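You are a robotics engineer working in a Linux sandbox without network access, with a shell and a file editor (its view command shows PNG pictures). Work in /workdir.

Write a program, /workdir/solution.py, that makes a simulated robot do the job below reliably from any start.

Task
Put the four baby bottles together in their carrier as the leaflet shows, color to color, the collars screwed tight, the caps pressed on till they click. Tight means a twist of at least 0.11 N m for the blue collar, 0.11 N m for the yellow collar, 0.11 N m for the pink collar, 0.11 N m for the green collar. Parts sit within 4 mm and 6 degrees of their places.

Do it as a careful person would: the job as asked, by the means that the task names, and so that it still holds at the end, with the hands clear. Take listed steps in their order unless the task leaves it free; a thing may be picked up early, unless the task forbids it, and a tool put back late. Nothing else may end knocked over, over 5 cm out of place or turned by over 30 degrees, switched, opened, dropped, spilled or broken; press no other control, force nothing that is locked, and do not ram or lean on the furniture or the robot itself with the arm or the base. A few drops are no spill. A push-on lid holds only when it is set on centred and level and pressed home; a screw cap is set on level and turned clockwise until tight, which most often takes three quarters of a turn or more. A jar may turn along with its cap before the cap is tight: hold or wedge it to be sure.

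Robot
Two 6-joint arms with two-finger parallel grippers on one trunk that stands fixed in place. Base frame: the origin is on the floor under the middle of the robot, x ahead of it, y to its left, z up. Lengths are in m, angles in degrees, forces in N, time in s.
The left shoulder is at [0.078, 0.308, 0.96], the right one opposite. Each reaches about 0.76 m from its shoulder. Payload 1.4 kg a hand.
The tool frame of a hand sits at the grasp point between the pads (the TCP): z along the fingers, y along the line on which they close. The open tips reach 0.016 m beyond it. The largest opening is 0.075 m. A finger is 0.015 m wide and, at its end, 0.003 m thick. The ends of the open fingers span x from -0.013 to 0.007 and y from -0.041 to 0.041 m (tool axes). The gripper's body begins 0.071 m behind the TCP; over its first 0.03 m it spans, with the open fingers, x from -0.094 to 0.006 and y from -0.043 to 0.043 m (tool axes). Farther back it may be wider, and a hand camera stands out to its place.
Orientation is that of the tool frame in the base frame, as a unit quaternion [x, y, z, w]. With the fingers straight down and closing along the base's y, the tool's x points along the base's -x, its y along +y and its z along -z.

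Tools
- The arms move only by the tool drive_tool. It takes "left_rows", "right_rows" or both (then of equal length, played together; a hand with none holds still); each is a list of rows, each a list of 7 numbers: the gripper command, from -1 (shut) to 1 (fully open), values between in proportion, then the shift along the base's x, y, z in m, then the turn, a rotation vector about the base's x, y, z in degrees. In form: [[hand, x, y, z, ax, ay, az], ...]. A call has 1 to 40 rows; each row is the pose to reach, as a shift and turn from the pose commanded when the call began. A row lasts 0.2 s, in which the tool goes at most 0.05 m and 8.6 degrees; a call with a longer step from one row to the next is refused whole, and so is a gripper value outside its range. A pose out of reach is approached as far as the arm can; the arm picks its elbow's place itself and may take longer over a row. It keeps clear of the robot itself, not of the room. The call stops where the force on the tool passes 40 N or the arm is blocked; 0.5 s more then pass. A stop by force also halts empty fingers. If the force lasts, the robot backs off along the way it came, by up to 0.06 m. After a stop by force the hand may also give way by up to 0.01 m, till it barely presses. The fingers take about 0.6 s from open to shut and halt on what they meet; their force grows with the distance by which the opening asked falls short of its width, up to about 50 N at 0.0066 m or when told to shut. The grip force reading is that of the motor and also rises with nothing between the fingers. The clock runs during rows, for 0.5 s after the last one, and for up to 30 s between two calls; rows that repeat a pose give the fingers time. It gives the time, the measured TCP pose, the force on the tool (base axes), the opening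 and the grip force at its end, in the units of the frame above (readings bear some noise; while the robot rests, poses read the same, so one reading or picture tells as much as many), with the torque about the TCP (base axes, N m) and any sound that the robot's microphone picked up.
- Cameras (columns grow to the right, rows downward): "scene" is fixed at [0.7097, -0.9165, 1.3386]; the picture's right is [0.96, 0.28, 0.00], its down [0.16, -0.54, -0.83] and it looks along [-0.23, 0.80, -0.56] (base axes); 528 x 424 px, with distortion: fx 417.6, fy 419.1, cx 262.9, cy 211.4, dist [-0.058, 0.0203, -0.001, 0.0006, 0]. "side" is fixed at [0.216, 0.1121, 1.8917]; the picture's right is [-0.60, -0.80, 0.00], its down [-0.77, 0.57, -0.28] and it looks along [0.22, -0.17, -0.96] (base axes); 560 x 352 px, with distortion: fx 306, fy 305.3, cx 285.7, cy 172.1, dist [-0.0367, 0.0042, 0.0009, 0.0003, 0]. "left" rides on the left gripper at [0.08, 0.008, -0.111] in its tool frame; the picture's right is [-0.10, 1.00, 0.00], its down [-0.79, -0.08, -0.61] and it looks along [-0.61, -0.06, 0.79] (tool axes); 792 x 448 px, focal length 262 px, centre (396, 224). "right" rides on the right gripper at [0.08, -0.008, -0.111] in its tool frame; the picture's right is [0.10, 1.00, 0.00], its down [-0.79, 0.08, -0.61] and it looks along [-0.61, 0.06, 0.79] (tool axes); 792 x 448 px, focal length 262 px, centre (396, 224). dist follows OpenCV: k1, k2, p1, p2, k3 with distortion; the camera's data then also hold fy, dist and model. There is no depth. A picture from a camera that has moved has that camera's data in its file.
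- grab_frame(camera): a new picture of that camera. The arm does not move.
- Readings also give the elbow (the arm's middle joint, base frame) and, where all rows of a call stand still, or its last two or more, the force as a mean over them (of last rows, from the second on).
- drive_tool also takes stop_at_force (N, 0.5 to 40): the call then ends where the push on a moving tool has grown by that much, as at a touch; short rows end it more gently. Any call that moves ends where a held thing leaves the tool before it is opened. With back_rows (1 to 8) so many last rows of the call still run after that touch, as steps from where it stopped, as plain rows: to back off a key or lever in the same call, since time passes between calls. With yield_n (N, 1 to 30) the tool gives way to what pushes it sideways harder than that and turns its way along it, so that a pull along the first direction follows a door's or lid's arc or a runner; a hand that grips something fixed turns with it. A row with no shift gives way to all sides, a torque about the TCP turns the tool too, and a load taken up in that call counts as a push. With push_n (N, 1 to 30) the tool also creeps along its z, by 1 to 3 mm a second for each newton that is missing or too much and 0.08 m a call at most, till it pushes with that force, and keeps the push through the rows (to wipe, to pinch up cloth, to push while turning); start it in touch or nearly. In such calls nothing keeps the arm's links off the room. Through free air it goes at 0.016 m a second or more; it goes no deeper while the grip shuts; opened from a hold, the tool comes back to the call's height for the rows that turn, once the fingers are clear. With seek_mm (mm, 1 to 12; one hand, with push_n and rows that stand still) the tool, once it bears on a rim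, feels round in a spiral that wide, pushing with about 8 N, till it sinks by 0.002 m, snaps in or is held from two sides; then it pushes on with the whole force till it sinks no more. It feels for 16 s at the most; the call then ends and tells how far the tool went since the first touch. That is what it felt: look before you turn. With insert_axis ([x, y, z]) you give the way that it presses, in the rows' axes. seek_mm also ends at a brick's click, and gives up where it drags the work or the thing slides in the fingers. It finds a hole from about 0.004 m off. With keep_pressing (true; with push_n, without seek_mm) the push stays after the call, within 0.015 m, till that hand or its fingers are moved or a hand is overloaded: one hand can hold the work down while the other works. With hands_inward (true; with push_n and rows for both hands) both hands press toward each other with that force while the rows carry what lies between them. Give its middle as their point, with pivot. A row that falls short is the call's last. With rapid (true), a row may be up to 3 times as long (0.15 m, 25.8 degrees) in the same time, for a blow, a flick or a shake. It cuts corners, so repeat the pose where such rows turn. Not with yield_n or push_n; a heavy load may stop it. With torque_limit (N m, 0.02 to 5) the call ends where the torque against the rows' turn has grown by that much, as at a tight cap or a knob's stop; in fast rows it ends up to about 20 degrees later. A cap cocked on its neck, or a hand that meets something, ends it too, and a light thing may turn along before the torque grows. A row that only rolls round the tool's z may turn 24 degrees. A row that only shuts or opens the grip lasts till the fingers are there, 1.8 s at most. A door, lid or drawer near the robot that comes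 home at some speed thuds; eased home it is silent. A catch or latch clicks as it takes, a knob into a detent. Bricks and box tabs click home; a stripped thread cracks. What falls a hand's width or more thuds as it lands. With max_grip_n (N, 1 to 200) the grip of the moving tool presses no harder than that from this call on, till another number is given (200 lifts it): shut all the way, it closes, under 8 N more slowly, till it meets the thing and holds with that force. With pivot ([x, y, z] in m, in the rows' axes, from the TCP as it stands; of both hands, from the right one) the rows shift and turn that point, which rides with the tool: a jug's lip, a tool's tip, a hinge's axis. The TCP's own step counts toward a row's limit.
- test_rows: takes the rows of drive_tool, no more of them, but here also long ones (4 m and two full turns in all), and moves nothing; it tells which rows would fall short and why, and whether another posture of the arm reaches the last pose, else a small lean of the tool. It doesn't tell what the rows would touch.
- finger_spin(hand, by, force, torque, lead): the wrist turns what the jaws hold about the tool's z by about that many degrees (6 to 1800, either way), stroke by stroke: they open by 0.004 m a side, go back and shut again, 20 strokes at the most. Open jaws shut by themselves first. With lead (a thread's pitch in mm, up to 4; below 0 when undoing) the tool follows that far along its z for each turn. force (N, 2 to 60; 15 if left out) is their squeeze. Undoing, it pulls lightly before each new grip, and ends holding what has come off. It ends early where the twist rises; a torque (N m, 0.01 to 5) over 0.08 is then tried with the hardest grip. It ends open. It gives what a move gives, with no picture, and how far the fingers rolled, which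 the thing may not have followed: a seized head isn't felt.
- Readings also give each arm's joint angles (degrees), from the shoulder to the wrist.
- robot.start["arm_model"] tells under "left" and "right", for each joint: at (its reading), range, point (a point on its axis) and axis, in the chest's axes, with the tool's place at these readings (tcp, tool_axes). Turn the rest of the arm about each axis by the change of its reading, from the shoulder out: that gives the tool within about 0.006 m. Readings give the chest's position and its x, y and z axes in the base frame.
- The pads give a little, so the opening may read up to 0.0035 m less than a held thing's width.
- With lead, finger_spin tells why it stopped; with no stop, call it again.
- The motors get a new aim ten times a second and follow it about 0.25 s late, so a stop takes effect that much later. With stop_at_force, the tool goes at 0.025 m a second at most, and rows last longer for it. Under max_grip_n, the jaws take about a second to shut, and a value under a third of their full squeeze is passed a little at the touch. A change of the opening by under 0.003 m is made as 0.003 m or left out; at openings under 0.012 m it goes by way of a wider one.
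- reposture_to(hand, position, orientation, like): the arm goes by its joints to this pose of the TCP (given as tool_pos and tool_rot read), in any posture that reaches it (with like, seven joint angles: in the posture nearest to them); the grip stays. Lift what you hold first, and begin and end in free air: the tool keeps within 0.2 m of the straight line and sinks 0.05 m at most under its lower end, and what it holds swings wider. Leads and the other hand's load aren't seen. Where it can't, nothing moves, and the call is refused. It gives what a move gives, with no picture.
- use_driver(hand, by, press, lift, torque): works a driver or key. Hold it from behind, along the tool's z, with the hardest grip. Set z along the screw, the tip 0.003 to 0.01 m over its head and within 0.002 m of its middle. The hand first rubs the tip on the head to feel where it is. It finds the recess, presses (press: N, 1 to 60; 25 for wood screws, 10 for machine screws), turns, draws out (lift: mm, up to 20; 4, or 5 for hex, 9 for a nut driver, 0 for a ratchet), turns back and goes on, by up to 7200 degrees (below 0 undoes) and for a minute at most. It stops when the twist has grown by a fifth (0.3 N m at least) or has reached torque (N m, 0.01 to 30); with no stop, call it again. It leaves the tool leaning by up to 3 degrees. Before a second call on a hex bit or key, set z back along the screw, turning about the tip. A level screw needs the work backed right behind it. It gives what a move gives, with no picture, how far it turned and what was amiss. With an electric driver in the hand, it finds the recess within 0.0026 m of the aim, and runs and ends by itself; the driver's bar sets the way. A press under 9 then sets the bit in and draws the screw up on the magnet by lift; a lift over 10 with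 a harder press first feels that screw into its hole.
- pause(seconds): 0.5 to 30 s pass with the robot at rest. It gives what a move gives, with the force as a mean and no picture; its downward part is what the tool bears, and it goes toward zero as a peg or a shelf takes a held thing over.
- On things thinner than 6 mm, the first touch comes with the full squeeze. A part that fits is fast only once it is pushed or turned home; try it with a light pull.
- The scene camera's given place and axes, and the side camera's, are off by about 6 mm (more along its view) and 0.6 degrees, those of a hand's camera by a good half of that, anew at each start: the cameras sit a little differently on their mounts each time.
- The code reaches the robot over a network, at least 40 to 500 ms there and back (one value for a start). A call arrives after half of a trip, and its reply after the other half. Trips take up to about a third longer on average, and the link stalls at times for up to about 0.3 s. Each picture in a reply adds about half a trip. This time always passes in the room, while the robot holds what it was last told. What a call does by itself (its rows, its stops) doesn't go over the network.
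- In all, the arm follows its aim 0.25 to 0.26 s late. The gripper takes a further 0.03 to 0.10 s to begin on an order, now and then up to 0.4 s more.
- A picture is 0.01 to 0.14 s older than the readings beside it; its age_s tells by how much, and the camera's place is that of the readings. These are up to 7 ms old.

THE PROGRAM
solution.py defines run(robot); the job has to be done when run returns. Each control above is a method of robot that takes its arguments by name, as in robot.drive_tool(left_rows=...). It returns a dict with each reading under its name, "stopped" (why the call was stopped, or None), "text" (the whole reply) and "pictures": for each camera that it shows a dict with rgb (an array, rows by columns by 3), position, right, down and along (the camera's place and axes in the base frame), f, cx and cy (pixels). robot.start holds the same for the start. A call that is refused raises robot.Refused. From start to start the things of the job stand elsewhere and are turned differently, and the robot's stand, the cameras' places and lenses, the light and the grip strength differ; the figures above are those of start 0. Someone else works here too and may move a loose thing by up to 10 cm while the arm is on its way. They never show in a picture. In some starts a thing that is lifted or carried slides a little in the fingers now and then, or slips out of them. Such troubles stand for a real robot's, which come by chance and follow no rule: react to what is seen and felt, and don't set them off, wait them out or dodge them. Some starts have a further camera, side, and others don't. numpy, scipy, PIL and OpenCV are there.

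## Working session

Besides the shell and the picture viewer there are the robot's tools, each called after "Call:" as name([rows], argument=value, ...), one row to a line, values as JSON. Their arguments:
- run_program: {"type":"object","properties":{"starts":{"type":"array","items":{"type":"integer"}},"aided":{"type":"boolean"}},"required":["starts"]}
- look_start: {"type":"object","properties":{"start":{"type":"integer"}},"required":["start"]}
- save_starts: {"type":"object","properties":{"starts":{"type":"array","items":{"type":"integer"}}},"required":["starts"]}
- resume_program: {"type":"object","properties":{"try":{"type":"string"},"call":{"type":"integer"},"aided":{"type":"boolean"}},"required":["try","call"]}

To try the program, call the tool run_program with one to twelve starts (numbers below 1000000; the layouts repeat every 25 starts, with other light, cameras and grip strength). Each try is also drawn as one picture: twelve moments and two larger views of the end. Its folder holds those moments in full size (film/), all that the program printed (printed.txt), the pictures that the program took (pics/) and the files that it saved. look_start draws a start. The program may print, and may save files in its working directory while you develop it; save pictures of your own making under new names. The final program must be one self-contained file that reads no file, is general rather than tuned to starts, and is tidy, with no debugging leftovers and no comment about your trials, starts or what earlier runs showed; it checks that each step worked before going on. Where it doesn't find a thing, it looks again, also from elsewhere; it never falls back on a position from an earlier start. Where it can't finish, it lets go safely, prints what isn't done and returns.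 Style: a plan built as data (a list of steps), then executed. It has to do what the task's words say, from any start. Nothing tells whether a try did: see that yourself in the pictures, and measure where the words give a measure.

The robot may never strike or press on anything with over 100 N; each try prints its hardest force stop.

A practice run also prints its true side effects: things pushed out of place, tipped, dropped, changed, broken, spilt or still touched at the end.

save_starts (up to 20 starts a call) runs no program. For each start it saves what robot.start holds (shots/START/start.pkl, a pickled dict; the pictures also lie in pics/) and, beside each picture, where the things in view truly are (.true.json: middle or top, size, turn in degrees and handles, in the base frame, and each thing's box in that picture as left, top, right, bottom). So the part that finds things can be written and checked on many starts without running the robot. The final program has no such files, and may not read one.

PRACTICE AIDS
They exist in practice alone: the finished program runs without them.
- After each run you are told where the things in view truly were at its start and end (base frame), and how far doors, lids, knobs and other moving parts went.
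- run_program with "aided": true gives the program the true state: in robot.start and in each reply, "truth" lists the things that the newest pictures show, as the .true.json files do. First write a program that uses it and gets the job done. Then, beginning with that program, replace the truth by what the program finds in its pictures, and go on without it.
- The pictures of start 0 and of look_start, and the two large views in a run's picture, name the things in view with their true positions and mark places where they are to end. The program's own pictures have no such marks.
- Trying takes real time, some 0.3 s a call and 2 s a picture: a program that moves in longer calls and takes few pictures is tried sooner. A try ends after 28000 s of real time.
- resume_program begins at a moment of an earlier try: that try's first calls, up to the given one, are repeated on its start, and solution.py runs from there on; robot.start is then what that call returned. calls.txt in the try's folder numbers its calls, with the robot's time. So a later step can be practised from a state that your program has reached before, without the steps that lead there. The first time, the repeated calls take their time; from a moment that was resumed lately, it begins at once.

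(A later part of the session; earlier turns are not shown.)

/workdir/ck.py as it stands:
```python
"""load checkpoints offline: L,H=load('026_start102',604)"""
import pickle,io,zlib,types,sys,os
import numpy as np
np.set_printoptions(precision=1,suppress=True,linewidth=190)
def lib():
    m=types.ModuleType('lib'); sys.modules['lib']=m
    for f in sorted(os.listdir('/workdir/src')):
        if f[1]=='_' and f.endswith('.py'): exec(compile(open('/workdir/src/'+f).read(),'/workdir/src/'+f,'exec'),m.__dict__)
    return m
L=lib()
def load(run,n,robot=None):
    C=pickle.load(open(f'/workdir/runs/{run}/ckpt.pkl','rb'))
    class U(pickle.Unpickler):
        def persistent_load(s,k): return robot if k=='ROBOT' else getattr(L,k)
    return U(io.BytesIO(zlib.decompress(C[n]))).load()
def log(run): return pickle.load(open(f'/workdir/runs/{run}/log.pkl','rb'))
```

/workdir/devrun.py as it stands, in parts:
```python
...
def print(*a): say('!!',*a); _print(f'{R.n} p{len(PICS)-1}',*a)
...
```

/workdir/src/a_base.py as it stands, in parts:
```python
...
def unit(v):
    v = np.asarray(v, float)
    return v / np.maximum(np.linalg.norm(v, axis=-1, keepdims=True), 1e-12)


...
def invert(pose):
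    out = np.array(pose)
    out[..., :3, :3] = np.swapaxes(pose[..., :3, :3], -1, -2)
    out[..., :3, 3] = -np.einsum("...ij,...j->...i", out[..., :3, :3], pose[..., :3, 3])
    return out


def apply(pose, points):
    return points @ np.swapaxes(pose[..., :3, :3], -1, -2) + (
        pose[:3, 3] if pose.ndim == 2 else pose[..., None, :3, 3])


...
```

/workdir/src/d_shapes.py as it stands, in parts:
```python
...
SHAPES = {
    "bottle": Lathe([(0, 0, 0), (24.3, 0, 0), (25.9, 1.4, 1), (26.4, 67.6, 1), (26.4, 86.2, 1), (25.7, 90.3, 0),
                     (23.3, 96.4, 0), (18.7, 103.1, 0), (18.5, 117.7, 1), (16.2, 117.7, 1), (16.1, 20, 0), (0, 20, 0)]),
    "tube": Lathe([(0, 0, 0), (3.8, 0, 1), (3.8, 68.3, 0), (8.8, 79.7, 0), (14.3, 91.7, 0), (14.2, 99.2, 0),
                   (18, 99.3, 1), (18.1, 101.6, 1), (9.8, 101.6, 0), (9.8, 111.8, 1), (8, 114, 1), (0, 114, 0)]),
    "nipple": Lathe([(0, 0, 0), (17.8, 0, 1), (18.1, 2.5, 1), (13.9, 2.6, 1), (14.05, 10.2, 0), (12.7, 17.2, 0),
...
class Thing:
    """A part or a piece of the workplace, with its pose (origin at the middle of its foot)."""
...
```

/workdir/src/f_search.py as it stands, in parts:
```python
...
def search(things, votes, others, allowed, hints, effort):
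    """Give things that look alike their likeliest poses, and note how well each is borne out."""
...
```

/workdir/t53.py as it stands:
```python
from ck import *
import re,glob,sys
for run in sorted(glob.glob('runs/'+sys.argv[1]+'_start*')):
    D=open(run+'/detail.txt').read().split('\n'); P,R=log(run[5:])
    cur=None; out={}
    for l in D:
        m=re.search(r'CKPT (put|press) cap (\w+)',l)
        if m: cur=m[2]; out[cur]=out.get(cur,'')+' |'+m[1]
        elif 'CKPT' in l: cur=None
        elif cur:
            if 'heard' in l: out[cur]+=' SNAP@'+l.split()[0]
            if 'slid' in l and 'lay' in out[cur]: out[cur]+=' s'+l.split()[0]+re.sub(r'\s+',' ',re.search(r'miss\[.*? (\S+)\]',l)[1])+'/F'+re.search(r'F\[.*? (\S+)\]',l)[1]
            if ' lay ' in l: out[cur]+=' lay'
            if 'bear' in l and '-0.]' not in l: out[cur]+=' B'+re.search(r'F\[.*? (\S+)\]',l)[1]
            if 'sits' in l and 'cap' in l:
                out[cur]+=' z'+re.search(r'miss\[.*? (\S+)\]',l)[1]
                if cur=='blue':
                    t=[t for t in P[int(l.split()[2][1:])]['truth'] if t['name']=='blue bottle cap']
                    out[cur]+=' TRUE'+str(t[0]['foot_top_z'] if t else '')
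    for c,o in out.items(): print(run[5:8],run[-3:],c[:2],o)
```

```bash
cd /workdir; export OMP_NUM_THREADS=1; sed -i 's/\\\[\.\*? (\\S+)\\\]/\\[.*? (\\S+) *\\]/g' t53.py; python t53.py '02[689]' 2>&1 | cut -c1-200
```

```text
026 111 bl  |put lay s6724.5/F6.7 z-2.5 TRUE[0.872, 0.922] |press s681-2./F0.8 SNAP@682 B17.9 z1.1 TRUE[0.87, 0.92]
026 111 ye  |put lay s7001.2/F3.9 z-2.4 |press s7071.1/F1.8 SNAP@708 B20.2 z1.9
026 111 pi  |put lay s7262.1/F3.6 z-1.2 |press s7330.4/F2.1 SNAP@734 B19. z1.6
026 111 gr  |put lay s7511.7/F2.4 SNAP@752 z-0.1
028 113 bl  |put lay s6402./F1.5 z-3. TRUE[0.872, 0.922] |press s6471./F0.5 SNAP@648 B20.6 z1. TRUE[0.87, 0.92]
028 113 ye  |put lay s6660.8/F5.9 z-2.7 |press s675-0.8/F0.5 SNAP@676 B19.9 z1.5
028 113 pi  |put lay s6954.9/F4.3 z-2.1 |press s703-0.4/F0.5 SNAP@704 B19.5 z0.8
028 113 gr  |put lay s7231.4/F2.6 z-3.6 |press s731-0.7/F0.5 SNAP@732 B18.6 z0.7
028 115 bl  |put lay s7080.1/F4.3 SNAP@709 z-1.6 TRUE[0.872, 0.922]
028 115 ye  |put lay s7260.5/F2. z-1.9 |press s7351.5/F1.5 SNAP@736 B18.6 z1.7
028 115 pi  |put lay s7553.4/F2. z-1. |press s763-0.7/F1.3 SNAP@764 B20. z2.6
028 115 gr  |put lay s7848.4/F3.6 s7916.5/F3.1 z-0.8 |press s8010.6/F4.2 SNAP@802 B21.8 z2.9
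028 117 bl  |put lay s7235.8/F2.7 z-2.8 TRUE[0.872, 0.922] |press s731-1.5/F1. SNAP@732 B19.4 z0.5 TRUE[0.87, 0.92]
028 117 ye  |put lay s7500.4/F3.1 SNAP@751 z-0.5
028 117 pi  |put lay s7684.4/F6. z-2.1 |press s776-1.4/F1.5 SNAP@777 B19.3 z1.1
028 117 gr  |put lay s7941.3/F5.4 z-1.7 |press s8020.7/F1.3 SNAP@803 B21.3 z1.6
028 118 bl  |put lay s7322./F4.1 z-2.4 TRUE[0.872, 0.922] |press s7401.7/F2. SNAP@741 B21.9 z1.2 TRUE[0.87, 0.92]
028 118 ye  |put lay s7601.9/F3.6 z-2.6 |press s768-0.6/F1.9 SNAP@769 B20.4 z0.9
028 118 pi  |put lay s7882.4/F3.6 z-0.6 |press s7973./F1.3 SNAP@798 B22.9 z2.7
028 118 gr  |put lay s8171.5/F1.5 z-2.3 |press s8260.4/F1.2 SNAP@827 B22.1 z1.4
028 119 bl  |put lay s5351.7/F2.9 SNAP@536 z0.6 TRUE[0.872, 0.922]
028 119 ye  |put lay s5546.7/F2.3 z-2.6 |press s564-1.3/F1.4 SNAP@565 B20.7 z0.4
028 119 pi  |put lay s5821.8/F4.1 z-1.2 |press s590-0.2/F0.7 SNAP@591 B22.6 z2.1
028 120 bl  |put |put lay s7478.4/F2. z-1.9 TRUE[0.872, 0.922] |press s757-1.6/F2.5 SNAP@758 B19.6 z1.5 TRUE[0.87, 0.92]
028 120 ye  |put lay s6634.1/F0.7 z-1.3 |press s6720.6/F1.2 SNAP@673 B20.1 z2.4
028 120 pi  |put lay s6915.1/F3.8 z-0.4 |press s7001.3/F2.6 SNAP@701 B22. z2.5
028 120 gr  |put lay s7192.2/F3.9 z-2.3 |press s7272.9/F1.3 SNAP@728 B20.6 z1.4
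029 122 bl  |put lay s8712.6/F4.8 z-1. TRUE[0.872, 0.922] |press s8781.7/F1.3 SNAP@879 B18.1 z2.4 TRUE[0.87, 0.92]
029 122 ye  |put lay s8962.8/F1.9 z-1.4 |press s9040.7/F1.8 SNAP@905 B19.9 z2.2
029 122 pi  |put lay s9224.4/F0.4 z0.5 |press s930-1./F-0.3 SNAP@931 B19.7 z3.7 z2.2 z0.9
029 122 gr  |put lay s9521.7/F5.3 SNAP@953 z-0.4 |press s9600.2/F1.1 B19.8 B28.9 z2.8
029 123 bl  |put lay s8796.9/F1.3 z2.6 TRUE[0.868, 0.928] |press s8901.1/F0.4 SNAP@891 B22.2 z3.3 TRUE[0.87, 0.92] z2.5 TRUE[0.87, 0.92]
029 123 ye  |put lay s9136.7/F3.2 z-1.3 |press s9230.9/F0.9 SNAP@924 B20.9 z3.
029 123 pi  |put lay s9432.9/F5.2 z-0.9 |press s951-0.7/F0.6 SNAP@952 B21.5 z3.3 z0.9
029 125 bl  |put lay s7041.6/F2.5 z-2. TRUE[0.872, 0.922] |press s711-0.3/F1.3 SNAP@712 B20. z0.7 TRUE[0.87, 0.92]
029 125 ye  |put lay s7315.6/F3.9 z-2.3 |press s7381.2/F1. SNAP@739 B21.7 z2.4
029 125 pi  |put lay s7571.5/F2.3 z-1. |press s7661.2/F1. SNAP@767 B20.6 z2.1
029 125 gr  |put lay s7862.5/F1. z-2.2 |press s795-0.7/F1. SNAP@796 B20. z1.9
029 128 bl  |put lay s8792.3/F6.4 SNAP@880 z-0.8 TRUE[0.872, 0.922] |press s887-1.6/F2.1 B21.6 B28.5 z1.8 TRUE[0.872, 0.922]
029 128 ye  |put lay s9071.7/F2.4 z-1.9 |press s9160.2/F1.2 SNAP@917 B20. z1.6
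029 128 pi  |put lay s9368./F3. z-0.3 |press s946-0.5/F0.6 SNAP@947 B21.4 z2.9
029 128 gr  |put lay s9671.9/F2.6 z-1.9 |press s9762.2/F1.5 SNAP@977 B20.6 z1.1
029 130 bl  |put lay s7636.1/F3.7 z-1.9 TRUE[0.872, 0.922] |press s7720.5/F0.8 SNAP@773 B18.1 z1.2 TRUE[0.87, 0.92]
029 130 ye  |put lay s7913.3/F1.2 z-2.1 |press s800-0.4/F1.6 SNAP@801 B19.9 z1.8
029 130 pi  |put lay s8216.4/F3.5 s82811.8/F4.1 s83512.9/F4.8 s8443.9/F3. z-0.7 z-1.1 |put s938-0.8/F0.9 lay s9482.8/F5.2 SNAP@949 z0.2 |press s956-0.2/F1.3 B20. B27. z3. z2.1
029 130 gr  |put lay s9173.1/F4.8 SNAP@918 z-0.1 |press s9261.4/F1.6 B21.3 B29.6 z3.9 z1.7
029 131 bl  |put lay s9191.9/F2.9 z-1.2 TRUE[0.872, 0.922] |press s9280.6/F1.1 SNAP@929 B20. z2.6 TRUE[0.87, 0.92]
029 131 ye  |put lay s9481.9/F2. z-1.8 |press s9560.9/F-0.6 SNAP@957 B19.7 z1.9
029 131 pi  |put lay s9742.1/F3.5 SNAP@975 z-0.8 |press s9820.5/F1.8 B19.6 B28.6 z1.9
029 131 gr  |put lay s10025.2/F2.6 z-1.2 |press s10090.7/F1.3 SNAP@1010 B20.5 z2.6
029 135 bl  |put lay s9003.5/F2.5 z-1.2 TRUE[0.872, 0.922] |press s9080.3/F0.8 SNAP@909 B21.2 z0.7 TRUE[0.87, 0.92]
029 135 ye  |put lay s9276.9/F4.3 z1.3 |press s9350.7/F1.3 SNAP@936 B21.9 z4.1 z2.5
029 135 pi  |put lay s9566.7/F5.2 s9636.2/F4.2 z3.7 z-1.7 |press s9750.7/F1.1 SNAP@976 B21.4 z2.3
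029 135 gr  |put lay s9952.3/F3.6 z-1.4 |press s10020.8/F-0.1 SNAP@1003 B22.5 z2.2 z0.6
029 137 bl  |put lay s7633.5/F1.7 z-2.2 TRUE[0.872, 0.922] |press s771-2.2/F2.3 SNAP@772 B20.9 z2.2 TRUE[0.87, 0.92]
029 137 ye  |put lay s7926.9/F4. z3.7 |press s8030.2/F1.3 B19. B27.4 z-0.2 z2.1 z4.1 z2.8 z-0.4 z0.9 z1.2 |put s8772.3/F0.3 lay s8861.7/F3.9 SNAP@887 z-0.2 |press s9621./F1.2 B19.6 B28.7 z4.5 z1.3
029 137 pi  |put lay s9051.8/F1. z-0.7 |press s9130.6/F1.4 SNAP@914 B20.1 z4.2 z1.1
029 137 gr  |put lay s9368.1/F3. s9431.9/F5.9 SNAP@944 z-1. |press s9510.7/F0.3 B21.7 B28.3 z2.1
029 144 bl  |put lay s7532.4/F1.2 z0.1 TRUE[0.872, 0.922] |press s762-0.1/F1.5 SNAP@763 B20.2 z3.7 TRUE[0.87, 0.92] z2.1 TRUE[0.87, 0.92]
029 144 ye  |put lay s7843.3/F2.6 z-1.5 |press s791-0.4/F0.8 SNAP@792 B22. z2.5
029 144 pi  |put lay s8094.6/F6.6 z1.7 |press s8170.7/F0.9 SNAP@818 B22.2 z5. z2.5
029 144 gr  |put lay s8378.6/F6.5 s8449.1/F4.4 z-1.1 |press s854-0.3/F0.7 SNAP@855 B22.8 z3.2 z2.4
```

```bash
cd /workdir; cat > around.py <<'E'
import sys
run,a,b=sys.argv[1],int(sys.argv[2]),int(sys.argv[3])
import re
for l in open(f'runs/{run}/detail.txt'):
    if l.strip() and l.split()[0].isdigit() and a<=int(l.split()[0])<=b: print(re.sub(r' +',' ',l.rstrip())[:190])
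E
python around.py 029_start124 427 452; echo; python around.py 029_start125 225 262; echo; python around.py 029_start137 278 314
```

```text
427 t842 p151 sight blue bottle s0.52 n306 p1.00 d[-0.2 0.4 -0.4] a0.3 T[ 0. -0.1 -2.7] tilt 0/0
427 t842 p151 sits beige nipple True s0.45 n249 miss[-0. 2.3 3. ] a2.4 T[-2.8 0.1 0.4] tilt 2/0
427 t842 p151 CKPT put nipple pink
427 t842 p151 take beige nipple right cost0.2 w28 lean30 at[ 602.6 -197. 761. ] tilt0 lane[ 0. 0. 48.] open44
429 t846 p152 sight beige nipple s0.61 n126 p1.00 d[ 0.5 -0.6 -0.2] a0.1 T[-0.9 -0.7 -0.2] tilt 0/0
432 t852 p152 slid miss[-0.8 0.3 0.4] F[0.4 0. 1. ]
433 t855 p152 shut 27.0 f5.4 z760.4
435 t857 p153 hold beige nipple s0.67 n82 p0.82 d[-2.1 -0. 2.3] a1.0 T[ 0.8 1.1 -1.7] tilt 1/1
435 t857 p153 lay beige nipple at[366.2 -81.6 869.5]
437 t860 p154 hold beige nipple s0.66 n80 p0.85 d[-0.2 -0.1 0.2] a1.7 T[-0.7 1.4 -1.8] tilt 2/1
437 t860 p154 sight pink bottle s0.58 n233 p0.97 d[-0.2 0.1 0.5] a0.1 T[-2.4 0.2 -0.1] tilt 0/0
439 t863 p155 hold beige nipple s0.64 n77 p0.85 d[-0.6 0.1 1. ] a3.6 T[ 1.3 1.4 -1.7] tilt 3/1
439 t863 p155 sight pink bottle s0.60 n190 p0.98 d[ 0.7 -0.5 0.6] a0.1 T[-1.7 -0.2 0.5] tilt 0/0
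442 t870 p155 slid miss[11.4 8.4 13. ] F[0.4 0.5 4.9]
445 t883 p155 ## heard: thud
445 t883 p155 !! Could not put the pink nipple: something fell.
445 t883 p155 CLEAR
446 t887 p155 ## heard: thud, thud, thud, thud
446 t887 p155 !! Could not recover: something fell.
446 t887 p155 CLEAR
447 t889 p155 shut 0.0 f28.6 z899.1
449 t892 p155 SURVEY

225 t410 p71 sits teal tube False s0.00 n0 miss[-0. -0. -0.] a0.0 T[-1.6 -0. 1.2] tilt 0/0
227 t413 p72 sight pink bottle s0.54 n177 p0.95 d[-0. 0. 0.3] a0.2 T[-0.7 -0. 0.9] tilt 0/0
227 t413 p72 sits teal tube True s0.62 n109 miss[-0.1 -0. -0. ] a0.8 T[-1.6 -0.1 1.5] tilt 1/0
227 t413 p72 CKPT put tube green
227 t413 p72 take teal tube left cost2.9 w36 lean-67 at[462.9 265.2 760.7] tilt82 lane[ 0. 0. 56.] open52
229 t418 p73 sight teal tube s0.78 n159 p0.92 d[-0.6 0.4 -0.8] a1.0 T[-2.7 0.7 -1.1] tilt 81/82
231 t422 p73 slid miss[-1.2 -0.4 -0.5] F[-1.1 0.3 1.9]
232 t424 p73 shut 35.1 f8.2 z772.3
234 t426 p74 hold teal tube s0.66 n170 p0.93 d[ 0.3 -1.1 0.3] a1.3 T[-1.6 0. -1.4] tilt 82/82
234 t426 p74 lay teal tube at[366.3 64.2 766.7]
236 t430 p75 hold teal tube s0.67 n167 p0.97 d[-1.1 0.1 3.9] a1.3 T[-2.3 -2.2 -1.7] tilt 2/1
236 t430 p75 sight green bottle s0.68 n147 p0.09 d[-1.3 1.2 0.3] a0.2 T[-1.8 -0.5 -1.5] tilt 0/0
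238 t433 p76 hold teal tube s0.70 n129 p0.93 d[-0.3 -0.2 0.6] a0.2 T[-2.7 -2.4 -1.9] tilt 0/2
238 t433 p76 sight green bottle s0.70 n101 p0.09 d[0. 0.1 0.2] a0.5 T[-1.8 -0.4 -1.4] tilt 1/0
241 t439 p76 slid miss[ 0.7 -1.1 11.3] F[-2.1 -0.1 4.1]
245 t451 p77 hold teal tube s0.71 n138 p0.93 d[-0.1 -0. 0.1] a0.0 T[-2.8 -2.6 -2.2] tilt 0/2
245 t451 p77 sight green bottle s0.68 n102 p0.09 d[ 1.2 -0.5 -0.1] a0.6 T[-2.6 0.1 -1.5] tilt 1/0
247 t455 p77 slid miss[ 0.7 -2. 13. ] F[-0.1 1.4 4. ]
251 t468 p78 hold teal tube s0.71 n137 p0.93 d[-0.1 -0. 0.1] a0.0 T[-3.4 -3.7 -2.3] tilt 1/2
251 t468 p78 sight green bottle s0.63 n102 p0.09 d[0.2 0. 0.1] a0.1 T[-1.5 -0.9 -1.4] tilt 0/0
254 t473 p78 slid miss[ 0.3 -1.7 12.5] F[-1.3 -0.9 5.9]
257 t486 p78 !! Could not put the green tube: the teal tube does not go onto its seat.
257 t486 p78 CLEAR
258 t487 p78 shut 35.1 f7.6 z907.4

278 t506 p99 sight teal tube s0.75 n166 p0.89 d[ 0.8 0.3 -0.6] a0.6 T[-0.3 0.3 -0.7] tilt 87/87
280 t510 p99 slid miss[0.2 0.9 0.4] F[ 0.6 -0.2 1.3]
282 t514 p99 shut 34.7 f13.8 z764.2
284 t516 p100 hold teal tube s0.68 n152 p0.93 d[-0. -0.8 2.6] a2.6 T[-0.7 0.5 -1.8] tilt 84/85
284 t516 p100 lay teal tube at[405.3 -42.6 768.9]
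287 t525 p101 hold teal tube s0.68 n152 p0.94 d[-0. -0.2 0.3] a0.2 T[ 0.9 0.7 -0.2] tilt 0/0
287 t525 p101 sight green bottle s0.66 n102 p0.09 d[ 0.1 0.2 -0.1] a0.0 T[0.1 0.7 0.2] tilt 0/0
289 t528 p102 hold teal tube s0.63 n115 p0.98 d[ 0.3 0.1 -0.8] a0.2 T[-0.6 -0.5 0.3] tilt 1/1
289 t528 p102 sight green bottle s0.64 n90 p0.54 d[ 0.1 -1.2 -0.1] a0.2 T[ 0.2 -0.5 0.1] tilt 0/0
292 t534 p102 slid miss[-1.3 -0.1 15.5] F[-0.3 3.1 4.6]
296 t548 p103 hold teal tube s0.62 n115 p0.89 d[ 0. -0. -0.1] a0.1 T[ 0.1 -0.8 0.6] tilt 1/2
296 t548 p103 sight green bottle s0.67 n93 p0.57 d[ 0.9 -0.5 -0.2] a0.3 T[ 0.1 -0.9 -0. ] tilt 0/0
299 t554 p103 slid miss[-0. -0.4 15.5] F[-1.1 3.5 4.3]
303 t569 p104 hold teal tube s0.61 n118 p0.93 d[-0.4 -0.1 1.3] a0.5 T[ 1.8 0.5 -0. ] tilt 1/1
303 t569 p104 sight green bottle s0.68 n84 p0.56 d[-0.8 1.1 0.1] a0.3 T[0.3 0.2 0.1] tilt 0/0
306 t575 p104 slid miss[-2.5 0.2 14.7] F[0. 3.5 3.9]
309 t590 p104 !! Could not put the green tube: the teal tube does not go onto its seat.
309 t590 p104 CLEAR
310 t591 p104 shut 34.7 f13.4 z899.7
314 t601 p104 slid miss[-2.6 1.7 -1.3] F[-0.5 -0.1 2.1]
```

```bash
cd /workdir; export OMP_NUM_THREADS=1; python - <<'E'
from ck import *
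P,R=log('029_start124')
for n,name,k,o in R:
    if 436<=n<=446:
        rows=np.array(k.get('right_rows',[[0]*7]))
        print(n,name,len(rows),'last',rows[-1,1:4]*1e3,rows[-1,4:],'pos',np.array(o['right_tool_pos'])*1e3,'F',o['right_ft_force'],'w',o['right_gripper_width'],o['right_joint angles'])
for t in P[155]['truth']:
    if 'nipple' in t['name'] or 'bottle' in t['name'] or 'tube' in t['name']: print(t['name'],t['centre'],t['tilt'])
print()
for t in P[156]['truth']:
    if 'nipple' in t['name'] or 'bottle' in t['name'] or 'tube' in t['name']: print(t['name'],t['centre'],t['tilt'])
E
python full.py 029_start124 /tmp/a.png 154 155 >/dev/null 2>&1; cat full.py
```

```text
436 drive_tool 11 last [-240.4  110.6  122.1] [-1.4 -0.8 -7.8] pos [365.2 -90.9 933.2] F [2.7, 0.3, 0.4] w 0.027 [34.6, 7.4, 0.0, 108.8, 36.9, 91.5, 3.9]
438 drive_tool 6 last [ -2.9  -3.9 -39.3] [-1.   3.3  0.3] pos [363.2 -94.1 901.9] F [-0.3, -0.5, 1.1] w 0.027 [34.1, 10.2, 0.0, 112.4, 32.7, 90.7, 3.9]
440 drive_tool 5 last [ 0.6 -1.3  5. ] [-1.8  2.5 -0. ] pos [363.1 -94.3 907.5] F [-0.7, 0.9, 1.4] w 0.027 [34.0, 11.8, 0.0, 108.5, 37.4, 90.8, 4.0]
441 drive_tool 5 last [-0.3  0.2 -0.4] [-0.1  0.4  0.4] pos [363.1 -94.9 908.2] F [0.0, 0.7, 1.3] w 0.027 [33.9, 12.2, 0.0, 107.7, 38.4, 90.6, 3.5]
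442 drive_tool 8 last [ -1.   -0.2 -24.2] [-0.3 -0.1 -0.6] pos [373.9 -86.6 895.2] F [0.4, 0.5, 4.9] w 0.027 [34.0, 13.1, 0.0, 110.6, 31.0, 90.7, 3.8]
443 drive_tool 24 last [-2.1  1.6  8. ] [ 0.5 -0.7  0.3] pos [369.4 -88.4 891.9] F [2.8, 1.4, 1.4] w 0.027 [34.1, 13.3, 0.0, 110.8, 31.9, 90.4, 3.8]
444 drive_tool 26 last [ 1.7 -0.1  0.3] [-0.1 -0.4 -0.1] pos [368.3 -90.3 891.4] F [2.0, 1.9, 3.5] w 0.027 [34.0, 13.1, 0.0, 111.1, 32.0, 90.6, 3.7]
445 drive_tool 3 last [8.4 4.7 7.4] [ 1.4 -1.3  0.2] pos [368.5 -90.3 891.6] F [0.3, -0.6, 0.1] w 0.0441 [34.0, 13.0, 0.0, 111.2, 31.9, 90.5, 3.7]
446 drive_tool 3 last [0. 0. 0.] [0. 0. 0.] pos [369.1 -89.3 892.8] F [-1.4, -1.6, -0.2] w 0.0 [34.1, 12.9, 0.0, 111.1, 31.8, 90.5, 3.7]
bottle carrier [0.388, -0.116, 0.758] 0
blue baby bottle [0.449, -0.223, 0.809] 0
vent tube [0.326, -0.011, 0.825] 0
bottle nipple [0.327, -0.011, 0.891] 0
yellow baby bottle [0.408, -0.153, 0.809] 0
vent tube [0.409, -0.154, 0.825] 0
bottle nipple [0.409, -0.155, 0.891] 0
pink baby bottle [0.368, -0.082, 0.809] 0
vent tube [0.45, -0.224, 0.825] 0
bottle nipple [0.45, -0.224, 0.891] 0
green baby bottle [0.327, -0.011, 0.809] 0
vent tube [0.369, -0.081, 0.825] 0
bottle nipple [0.365, -0.083, 0.909] 1
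blue bottle cap [0.422, -0.496, 0.774] 0

bottle carrier [0.388, -0.116, 0.758] 0
blue baby bottle [0.449, -0.223, 0.809] 0
vent tube [0.326, -0.011, 0.825] 0
bottle nipple [0.327, -0.011, 0.891] 0
yellow baby bottle [0.408, -0.153, 0.809] 0
vent tube [0.409, -0.154, 0.825] 0
bottle nipple [0.409, -0.155, 0.891] 0
pink baby bottle [0.368, -0.081, 0.809] 0
vent tube [0.45, -0.224, 0.825] 0
bottle nipple [0.45, -0.224, 0.891] 0
green baby bottle [0.327, -0.011, 0.809] 0
vent tube [0.368, -0.081, 0.825] 0
bottle nipple [-0.97, -0.985, 0.011] 110
blue bottle cap [0.422, -0.496, 0.774] 0
"""full.py RUN OUT idx...: whole pictures with all things overlaid"""
from pics import *
P,R=load(sys.argv[1]); ims=[]
for i in map(int,sys.argv[3:]):
    e=P[i]; v=view(e); T=[L.Thing(*x) for x in e['all']]; im=v.rgb[...,::-1].copy()
    for t in T:
        p=L.apply(t.pose,L.visible_contour(v,t,T)[0])
        for a,b in v.project(p).clip(-99,9999): cv2.circle(im,(int(a*4),int(b*4)),2,(0,0,255),-1,cv2.LINE_AA,2)
    cv2.putText(im,f"{i} {e['note']}",(3,14),0,.45,(0,255,255),1); ims.append(im)
cv2.imwrite(sys.argv[2],montage(ims,2))
```

View /tmp/a.png

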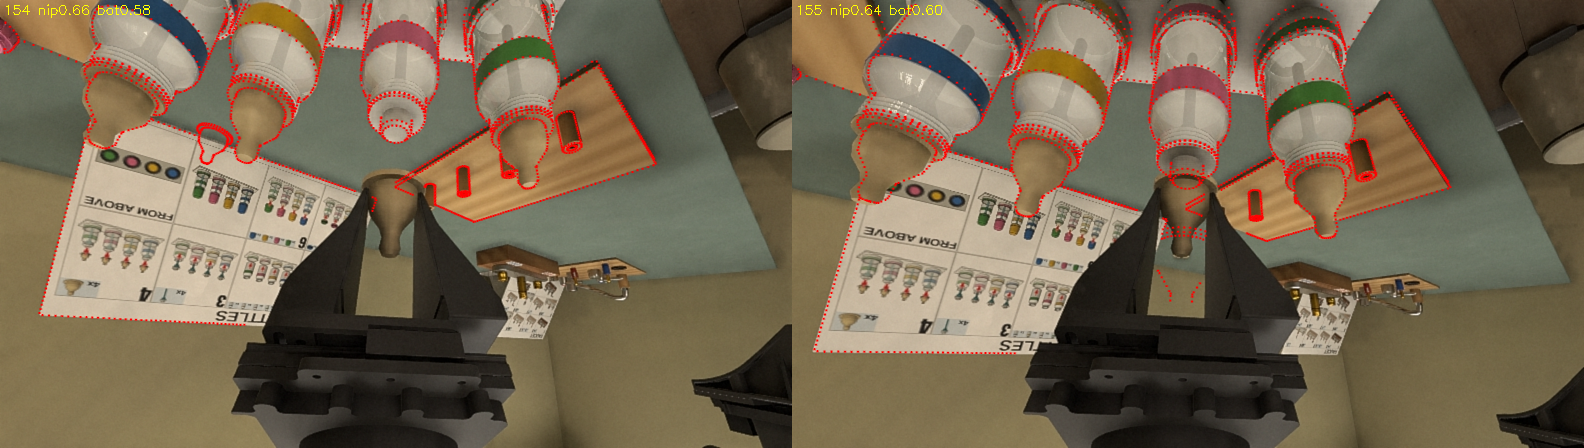

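```bash
cd /workdir; export OMP_NUM_THREADS=1; cat > t54.py <<'E'
"""errors of the hold at the last look before insertion, relative to the base's error, for several ways to use the in-hand fit"""
from ck import *
import glob,pickle
rows=[]
def true(p,kind,colour,pose):
    th=L.Thing(kind,colour,pose); c=[t for t in p['truth'] if kind in t['name'].split()[-1] and (colour not in L.COLOURS or colour in t['name'])]
    if not c: return None
    m=th.middle+(kind=='carrier')*.015*L.UP; t=min(c,key=lambda t:np.linalg.norm(m-t['centre'])); d=m-t['centre']
    return d if np.linalg.norm(d)<.03 else None
for run in sorted(glob.glob('runs/'+sys.argv[1]+'_start*')):
    P,R=log(run[5:]); seq=[]
    for i,p in enumerate(P):
        H=[f for f in p['fits'] if f['held']]; tool=p['pose']@L.invert(p['mount'])
        if not H:
            if len(seq)>=3: rows.append((run[5:],seq))
            seq=[]; continue
        f=H[0]; kind,colour,prior=f['thing']; B=[g for g in p['fits'] if not g['held']]
        eb=true(p,*B[0]['thing'][:2],B[0]['pose']) if B else None
        e=true(p,kind,colour,f['pose'])
        seq.append(dict(i=i,kind=kind,tool=tool,prior=L.invert(tool)@prior,fit=L.invert(tool)@f['pose'],e=e,eb=eb,eye=p['mount'][:3,3],support=f['support']))
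pickle.dump(rows,open('/tmp/holds.pkl','wb'))
for kind in L.PARTS:
    out=[]
    for run,seq in rows:
        s=seq[2]
        if s['kind']!=kind or s['e'] is None or s['eb'] is None: continue
        mid=L.SHAPES[kind].middle; m=L.apply(s['fit'],mid); m0=L.apply(seq[0]['prior'],mid); ray=L.unit(m-s['eye']); R3=s['tool'][:3,:3]
        err=R3.T@(s['e']-s['eb']); d=m-m0; perp=np.cross(ray,[0,1,0])
        out.append([err@ray,err@perp,err[1],(err-d)@ray,(err-d)@perp,(err-d)[1],d@ray,d@perp])
    o=np.array(out)*1e3; mad=lambda x:1.48*np.median(np.abs(x-np.median(x,0)),0)
    print(kind,len(o),'\n  fit  (ray,perp,y) med',np.median(o[:,:3],0),'sd',mad(o[:,:3]),'\n  prior med',np.median(o[:,3:6],0),'sd',mad(o[:,3:6]),'\n  change med',np.median(o[:,6:],0),'sd',mad(o[:,6:]),' big:',o[np.abs(o[:,6:]).max(1)>4.5][:,6:].round(1).tolist())
    for w in (0,.25,.5,.75,1): print('   w',w,'rms ray %.2f'%np.sqrt(np.mean(np.minimum((o[:,3]+w*o[:,6])**2,25))),end='')
    print()
E
python t54.py '029'
```

```text
bottle 48 
  fit  (ray,perp,y) med [ 0.  -0.4 -0.1] sd [1.  0.5 0.6] 
  prior med [-0.3 -0.4 -0.1] sd [1.1 1.4 0.8] 
  change med [0.4 0.4] sd [0.6 0.7]  big: [[14.7, -7.6], [11.6, -2.2], [-0.8, -5.4], [11.6, -6.4], [10.9, -6.8]]
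   w 0 rms ray 1.93   w 0.25 rms ray 1.88   w 0.5 rms ray 1.85   w 0.75 rms ray 1.61   w 1 rms ray 1.21
tube 50 
  fit  (ray,perp,y) med [ 1.4  0.3 -0. ] sd [1.2 0.7 0.4] 
  prior med [-0.6  0.5  0.1] sd [1.7 1.3 1. ] 
  change med [ 1.5 -0.3] sd [1.2 1. ]  big: [[4.6, 1.2], [-6.8, -7.2]]
   w 0 rms ray 1.78   w 0.25 rms ray 1.57   w 0.5 rms ray 1.46   w 0.75 rms ray 1.58   w 1 rms ray 1.88
nipple 45 
  fit  (ray,perp,y) med [ 0.2 -0.1  0. ] sd [1.6 0.5 0.4] 
  prior med [-0.3 -0.3 -0. ] sd [1.8 1.1 0.5] 
  change med [0.9 0.3] sd [1.9 0.6]  big: [[4.5, 0.2], [7.8, -1.5]]
   w 0 rms ray 1.85   w 0.25 rms ray 1.69   w 0.5 rms ray 1.51   w 0.75 rms ray 1.49   w 1 rms ray 1.65
collar 18 
  fit  (ray,perp,y) med [ 0.4 -0.3 -0.1] sd [1.4 0.6 0.5] 
  prior med [-1.2 -0.1 -0.2] sd [1.  0.9 0.5] 
  change med [2. 0.] sd [0.6 0.4]  big: []
   w 0 rms ray 1.56   w 0.25 rms ray 1.31   w 0.5 rms ray 1.21   w 0.75 rms ray 1.30   w 1 rms ray 1.55
cap 9 
  fit  (ray,perp,y) med [ 0.4 -0.9 -0.1] sd [0.7 0.4 0.6] 
  prior med [-1.3 -0.9  0.1] sd [1.6 0.3 0.4] 
  change med [1.3 0.1] sd [1.  0.8]  big: [[8.0, 0.1]]
   w 0 rms ray 2.09   w 0.25 rms ray 1.55   w 0.5 rms ray 0.92   w 0.75 rms ray 0.63   w 1 rms ray 1.01
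```

```bash
cd /workdir; cat > t55.py <<'E'
import re,glob,sys,numpy as np
out={}
for run in sorted(glob.glob('runs/'+sys.argv[1]+'_start*')):
    kind=None
    for l in open(run+'/detail.txt'):
        if ' take ' in l: lean=re.search(r'lean(\S+)',l)[1]
        if m:=re.search(r' lay \w+ (\w+) at\[(.*)\]',l): kind=m[1]; z=float(m[2].split()[-1]); seq=[]; seat=False
        elif kind and 'sight' in l and not seq: seat=True
        elif kind and 'slid' in l: seq.append((l.split()[0],np.array(re.search(r'miss\[(.*?)\]',l)[1].split(),float)))
        elif kind and ('sits' in l or '!!' in l or 'CKPT' in l or ' take ' in l):
            if seat and seq: out.setdefault(kind,[]).append((run[5:8]+'/'+run[-3:],lean,seq,'FAIL' if '!!' in l else ''))
            kind=None
for kind,O in out.items():
    lat=np.array([np.hypot(*o[2][0][1][:2]) for o in O]); z=np.array([o[2][0][1][2]-4 for o in O])
    print(kind,len(O),'lateral pct',np.percentile(lat,[50,75,90]).round(1),'rise pct',np.percentile(z,[10,50,75,90]).round(1),'stirred',(z>2.2).sum())
    for o,a in zip(O,lat):
        if len(o[2])>1 or o[3] or a>3.5: print('   ',o[0],'lean',o[1],[(n,m.tolist()) for n,m in o[2]],o[3])
E
python t55.py '02[89]'
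```

```text
bottle 81 lateral pct [1.3 1.9 2.8] rise pct [-0.7  0.1  0.6  1.1] stirred 1
    028/112 lean -38 [('729', [3.2, -2.2, 1.9])] 
    029/124 lean 52 [('92', [-1.7, -3.5, 3.5])] 
    029/131 lean 52 [('92', [3.2, -2.3, 4.1])] 
tube 81 lateral pct [2.3 3.2 3.8] rise pct [-1.7 -0.3  0.6  1.4] stirred 6
    028/113 lean 60 [('289', [-0.3, -3.8, 3.7])] 
    028/117 lean 60 [('160', [3.5, -0.4, 4.2])] 
    028/117 lean -38 [('369', [0.1, 1.3, 6.8]), ('375', [1.3, -0.3, 4.4])] 
    028/119 lean 45 [('264', [5.6, 2.2, 5.9])] 
    028/120 lean 60 [('216', [-0.5, -4.5, 4.5])] 
    029/123 lean 45 [('261', [-0.8, -3.5, 3.5])] 
    029/124 lean 52 [('185', [2.1, -3.5, 3.6])] 
    029/125 lean -67 [('241', [0.7, -1.1, 11.3]), ('247', [0.7, -2.0, 13.0]), ('254', [0.3, -1.7, 12.5])] FAIL
    029/126 lean 52 [('178', [4.0, -1.1, 3.6])] 
    029/130 lean 45 [('180', [3.8, -0.3, 3.4])] 
    029/130 lean 52 [('215', [1.3, -3.4, 3.5])] 
    029/131 lean 68 [('201', [3.8, -0.1, 4.1])] 
    029/135 lean 45 [('184', [3.6, 3.2, 4.3])] 
    029/137 lean -75 [('292', [-1.3, -0.1, 15.5]), ('299', [-0.0, -0.4, 15.5]), ('306', [-2.5, 0.2, 14.7])] FAIL
    029/144 lean 45 [('209', [3.7, 3.8, 6.5])] 
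    029/144 lean 45 [('253', [7.1, -2.8, -3.3])] 
nipple 80 lateral pct [1.4 2.6 3.7] rise pct [-1.8  0.3  1.6  3. ] stirred 14
    028/112 lean 23 [('330', [4.4, -4.3, 18.4]), ('337', [0.3, -0.6, 3.4])] 
    028/113 lean 30 [('362', [-0.3, 4.0, 1.5])] 
    028/114 lean 0 [('363', [-0.9, 0.7, 6.5]), ('370', [-0.2, -0.9, 7.0]), ('377', [-1.0, 0.6, 6.9])] FAIL
    028/114 lean 7 [('460', [-2.4, 0.2, 6.3]), ('467', [0.2, -0.0, 7.7]), ('474', [-0.2, -0.5, 6.8])] FAIL
    028/114 lean 7 [('648', [2.3, 2.1, 14.3]), ('655', [-1.9, 1.5, 7.1]), ('662', [-1.8, 1.4, 6.9])] FAIL
    028/114 lean 7 [('745', [0.6, 0.7, 18.6]), ('752', [-1.1, 1.0, 7.7]), ('759', [1.2, -1.1, 8.0])] FAIL
    028/115 lean -45 [('330', [-0.6, -2.6, 7.0]), ('337', [0.2, 0.5, 6.9]), ('342', [0.3, -0.7, 6.3])] FAIL
    028/118 lean 0 [('393', [5.5, 3.4, 10.8]), ('400', [3.0, 3.9, 6.0])] 
    028/118 lean 52 [('453', [1.8, 3.8, 4.9])] 
    028/119 lean 23 [('286', [3.3, 1.2, 3.9])] 
    029/124 lean 30 [('442', [11.4, 8.4, 13.0])] FAIL
    029/126 lean 45 [('309', [4.6, 8.2, 7.1])] 
    029/131 lean 38 [('482', [1.1, 3.5, 4.1])] 
    029/131 lean 60 [('632', [3.7, 1.1, 4.8])] 
    029/135 lean 45 [('527', [6.1, 8.5, 16.7])] 
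collar 63 lateral pct [1.3 2.3 3.8] rise pct [-2.3 -0.3  0.7  3.2] stirred 8
    028/113 lean 30 [('575', [3.1, 6.1, 11.7])] 
    028/117 lean 30 [('598', [3.1, 2.2, 5.8])] 
    029/122 lean 23 [('726', [3.8, 2.8, 13.3])] 
    029/122 lean 15 [('803', [2.9, 2.1, 4.4])] 
    029/128 lean 52 [('701', [6.7, 5.5, 13.3]), ('708', [4.9, 5.0, 15.6]), ('715', [3.9, 0.9, 9.7])] FAIL
    029/128 lean 38 [('799', [7.1, -2.9, 14.1]), ('806', [1.5, -1.5, 4.0])] 
    029/131 lean 68 [('854', [3.6, 1.7, 5.0])] 
    029/137 lean 38 [('483', [7.6, 5.7, 11.8])] 
cap 60 lateral pct [1.5 3.6 4.9] rise pct [-2.5 -1.2  1.3  2.9] stirred 12
    028/113 lean 23 [('695', [3.6, 2.2, 4.9])] 
    028/115 lean 38 [('784', [2.6, 2.5, 8.4]), ('791', [3.1, 4.1, 6.5])] 
    028/119 lean 45 [('554', [4.0, 3.5, 6.7])] 
    028/120 lean 38 [('747', [7.2, 3.6, 8.4])] 
    029/122 lean 38 [('896', [2.5, 2.5, 2.8])] 
    029/123 lean 30 [('913', [3.6, 4.8, 6.7])] 
    029/125 lean 45 [('731', [3.8, 1.8, 5.6])] 
    029/128 lean 38 [('936', [6.5, 5.5, 8.0])] 
    029/128 lean 52 [('967', [1.6, 3.5, 1.9])] 
    029/130 lean 45 [('763', [3.6, -2.1, 6.1])] 
    029/130 lean -30 [('821', [4.1, -1.5, 6.4]), ('828', [2.7, 5.1, 11.8]), ('835', [5.4, 3.6, 12.9])] FAIL
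    029/131 lean 23 [('1002', [4.9, -0.2, 5.2])] 
    029/135 lean 30 [('927', [6.5, -5.7, 6.9])] 
    029/135 lean -15 [('956', [1.1, -0.4, 6.7]), ('963', [1.9, -0.6, 6.2])] 
    029/137 lean 38 [('763', [3.3, 2.3, 3.5])] 
    029/137 lean 30 [('792', [2.4, 3.1, 6.9])] 
    029/137 lean 7 [('936', [-0.6, 0.3, 8.1]), ('943', [-0.1, -1.2, 1.9])] 
    029/144 lean 30 [('837', [8.0, 2.7, 8.6]), ('844', [7.5, 0.8, 9.1])] 
```

```bash
cd /workdir; export OMP_NUM_THREADS=1; cat > t56.py <<'E'
from ck import *
rows=pickle.load(open('/tmp/holds.pkl','rb'))
for kind in L.PARTS:
    out=[]
    for run,seq in rows:
        for s in seq[2:3]:
            if s['kind']!=kind or s['eb'] is None: continue
            R3=s['tool'][:3,:3]; m=L.apply(s['fit'],L.SHAPES[kind].middle); ray=R3@L.unit(m-s['eye']); h=L.unit(ray*[1,1,0]); side=np.cross(L.UP,h)
            el=np.degrees(np.arccos(-ray[2])); e=s['e'] if s['e'] is not None else np.full(3,np.nan)
            out.append([el,(e-s['eb'])@h*1e3,(e-s['eb'])@side*1e3,(e-s['eb'])[2]*1e3,e@h*1e3,s['eb']@h*1e3])
    o=np.array(out); print(kind)
    for a,b in ((0,45),(45,65),(65,85),(85,130)):
        k=(o[:,0]>=a)&(o[:,0]<b)&np.isfinite(o[:,1])
        if k.any(): print('  ray angle',a,b,'n',k.sum(),'along,side,z,load,base mean',o[k,1:].mean(0),'sd',o[k,1:].std(0))
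E
python t56.py
```

```text
bottle
  ray angle 0 45 n 20 along,side,z,load,base mean [-0.9 -0.1 -0.1 -0.1  0.8] sd [0.6 0.6 0.5 0.6 0.6]
  ray angle 45 65 n 9 along,side,z,load,base mean [ 0.4 -0.2 -0.4  0.5  0. ] sd [1.1 0.5 0.8 0.5 0.9]
  ray angle 65 85 n 8 along,side,z,load,base mean [ 0.7  0.4 -0.5  0.6 -0.2] sd [0.9 0.8 0.5 1.  0.8]
  ray angle 85 130 n 11 along,side,z,load,base mean [ 0.9  0.1 -0.   0.8 -0.1] sd [1.3 0.6 0.4 1.2 1.7]
tube
  ray angle 0 45 n 17 along,side,z,load,base mean [ 0.4  0.1  0.  -0.3 -0.7] sd [1.3 0.7 1.5 1.4 1. ]
  ray angle 45 65 n 21 along,side,z,load,base mean [ 2.   0.  -0.7  1.2 -0.8] sd [0.9 1.  0.9 0.7 0.8]
  ray angle 65 85 n 9 along,side,z,load,base mean [ 1.2 -0.  -0.   1.3  0. ] sd [0.5 0.3 0.4 0.7 0.7]
  ray angle 85 130 n 3 along,side,z,load,base mean [ 0.1 -0.3  0.5  0.1 -0.1] sd [1.2 0.2 0.7 1.  0.3]
nipple
  ray angle 0 45 n 23 along,side,z,load,base mean [-0.   0.2  0.  -0.3 -0.3] sd [0.9 0.5 1.3 1.  0.7]
  ray angle 45 65 n 13 along,side,z,load,base mean [-0.2  0.1 -0.1 -0.4 -0.2] sd [2.1 0.3 1.3 2.  0.8]
  ray angle 65 85 n 6 along,side,z,load,base mean [ 0.8 -0.4 -0.4  0.5 -0.2] sd [1.3 0.5 0.8 0.8 1. ]
  ray angle 85 130 n 3 along,side,z,load,base mean [-0.2 -1.   0.2  0.6  0.8] sd [0.6 0.3 0.3 1.  0.7]
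collar
  ray angle 0 45 n 7 along,side,z,load,base mean [ 0.2  0.1 -0.8 -0.1 -0.3] sd [1.1 0.8 1.2 0.7 0.9]
  ray angle 45 65 n 7 along,side,z,load,base mean [ 0.5 -0.1 -0.8  0.2 -0.3] sd [0.7 0.5 1.4 0.4 0.7]
  ray angle 65 85 n 3 along,side,z,load,base mean [ 0.2 -0.1 -0.3  0.5  0.3] sd [0.7 0.4 1.  0.6 1.3]
  ray angle 85 130 n 1 along,side,z,load,base mean [-0.6 -0.  -0.4 -0.   0.6] sd [0. 0. 0. 0. 0.]
cap
  ray angle 0 45 n 3 along,side,z,load,base mean [-0.7 -0.1 -1.  -1.3 -0.6] sd [0.4 0.3 0.5 0.3 0.4]
  ray angle 45 65 n 3 along,side,z,load,base mean [-0.7 -0.2 -1.  -0.6  0.1] sd [0.8 0.7 0.5 0.5 0.4]
  ray angle 65 85 n 1 along,side,z,load,base mean [ 0.1  0.7 -0.3  0.7  0.5] sd [0. 0. 0. 0. 0.]
  ray angle 85 130 n 2 along,side,z,load,base mean [ 1.4 -0.6 -0.   1.3 -0.1] sd [1.  0.3 0.6 0.9 0.1]
```

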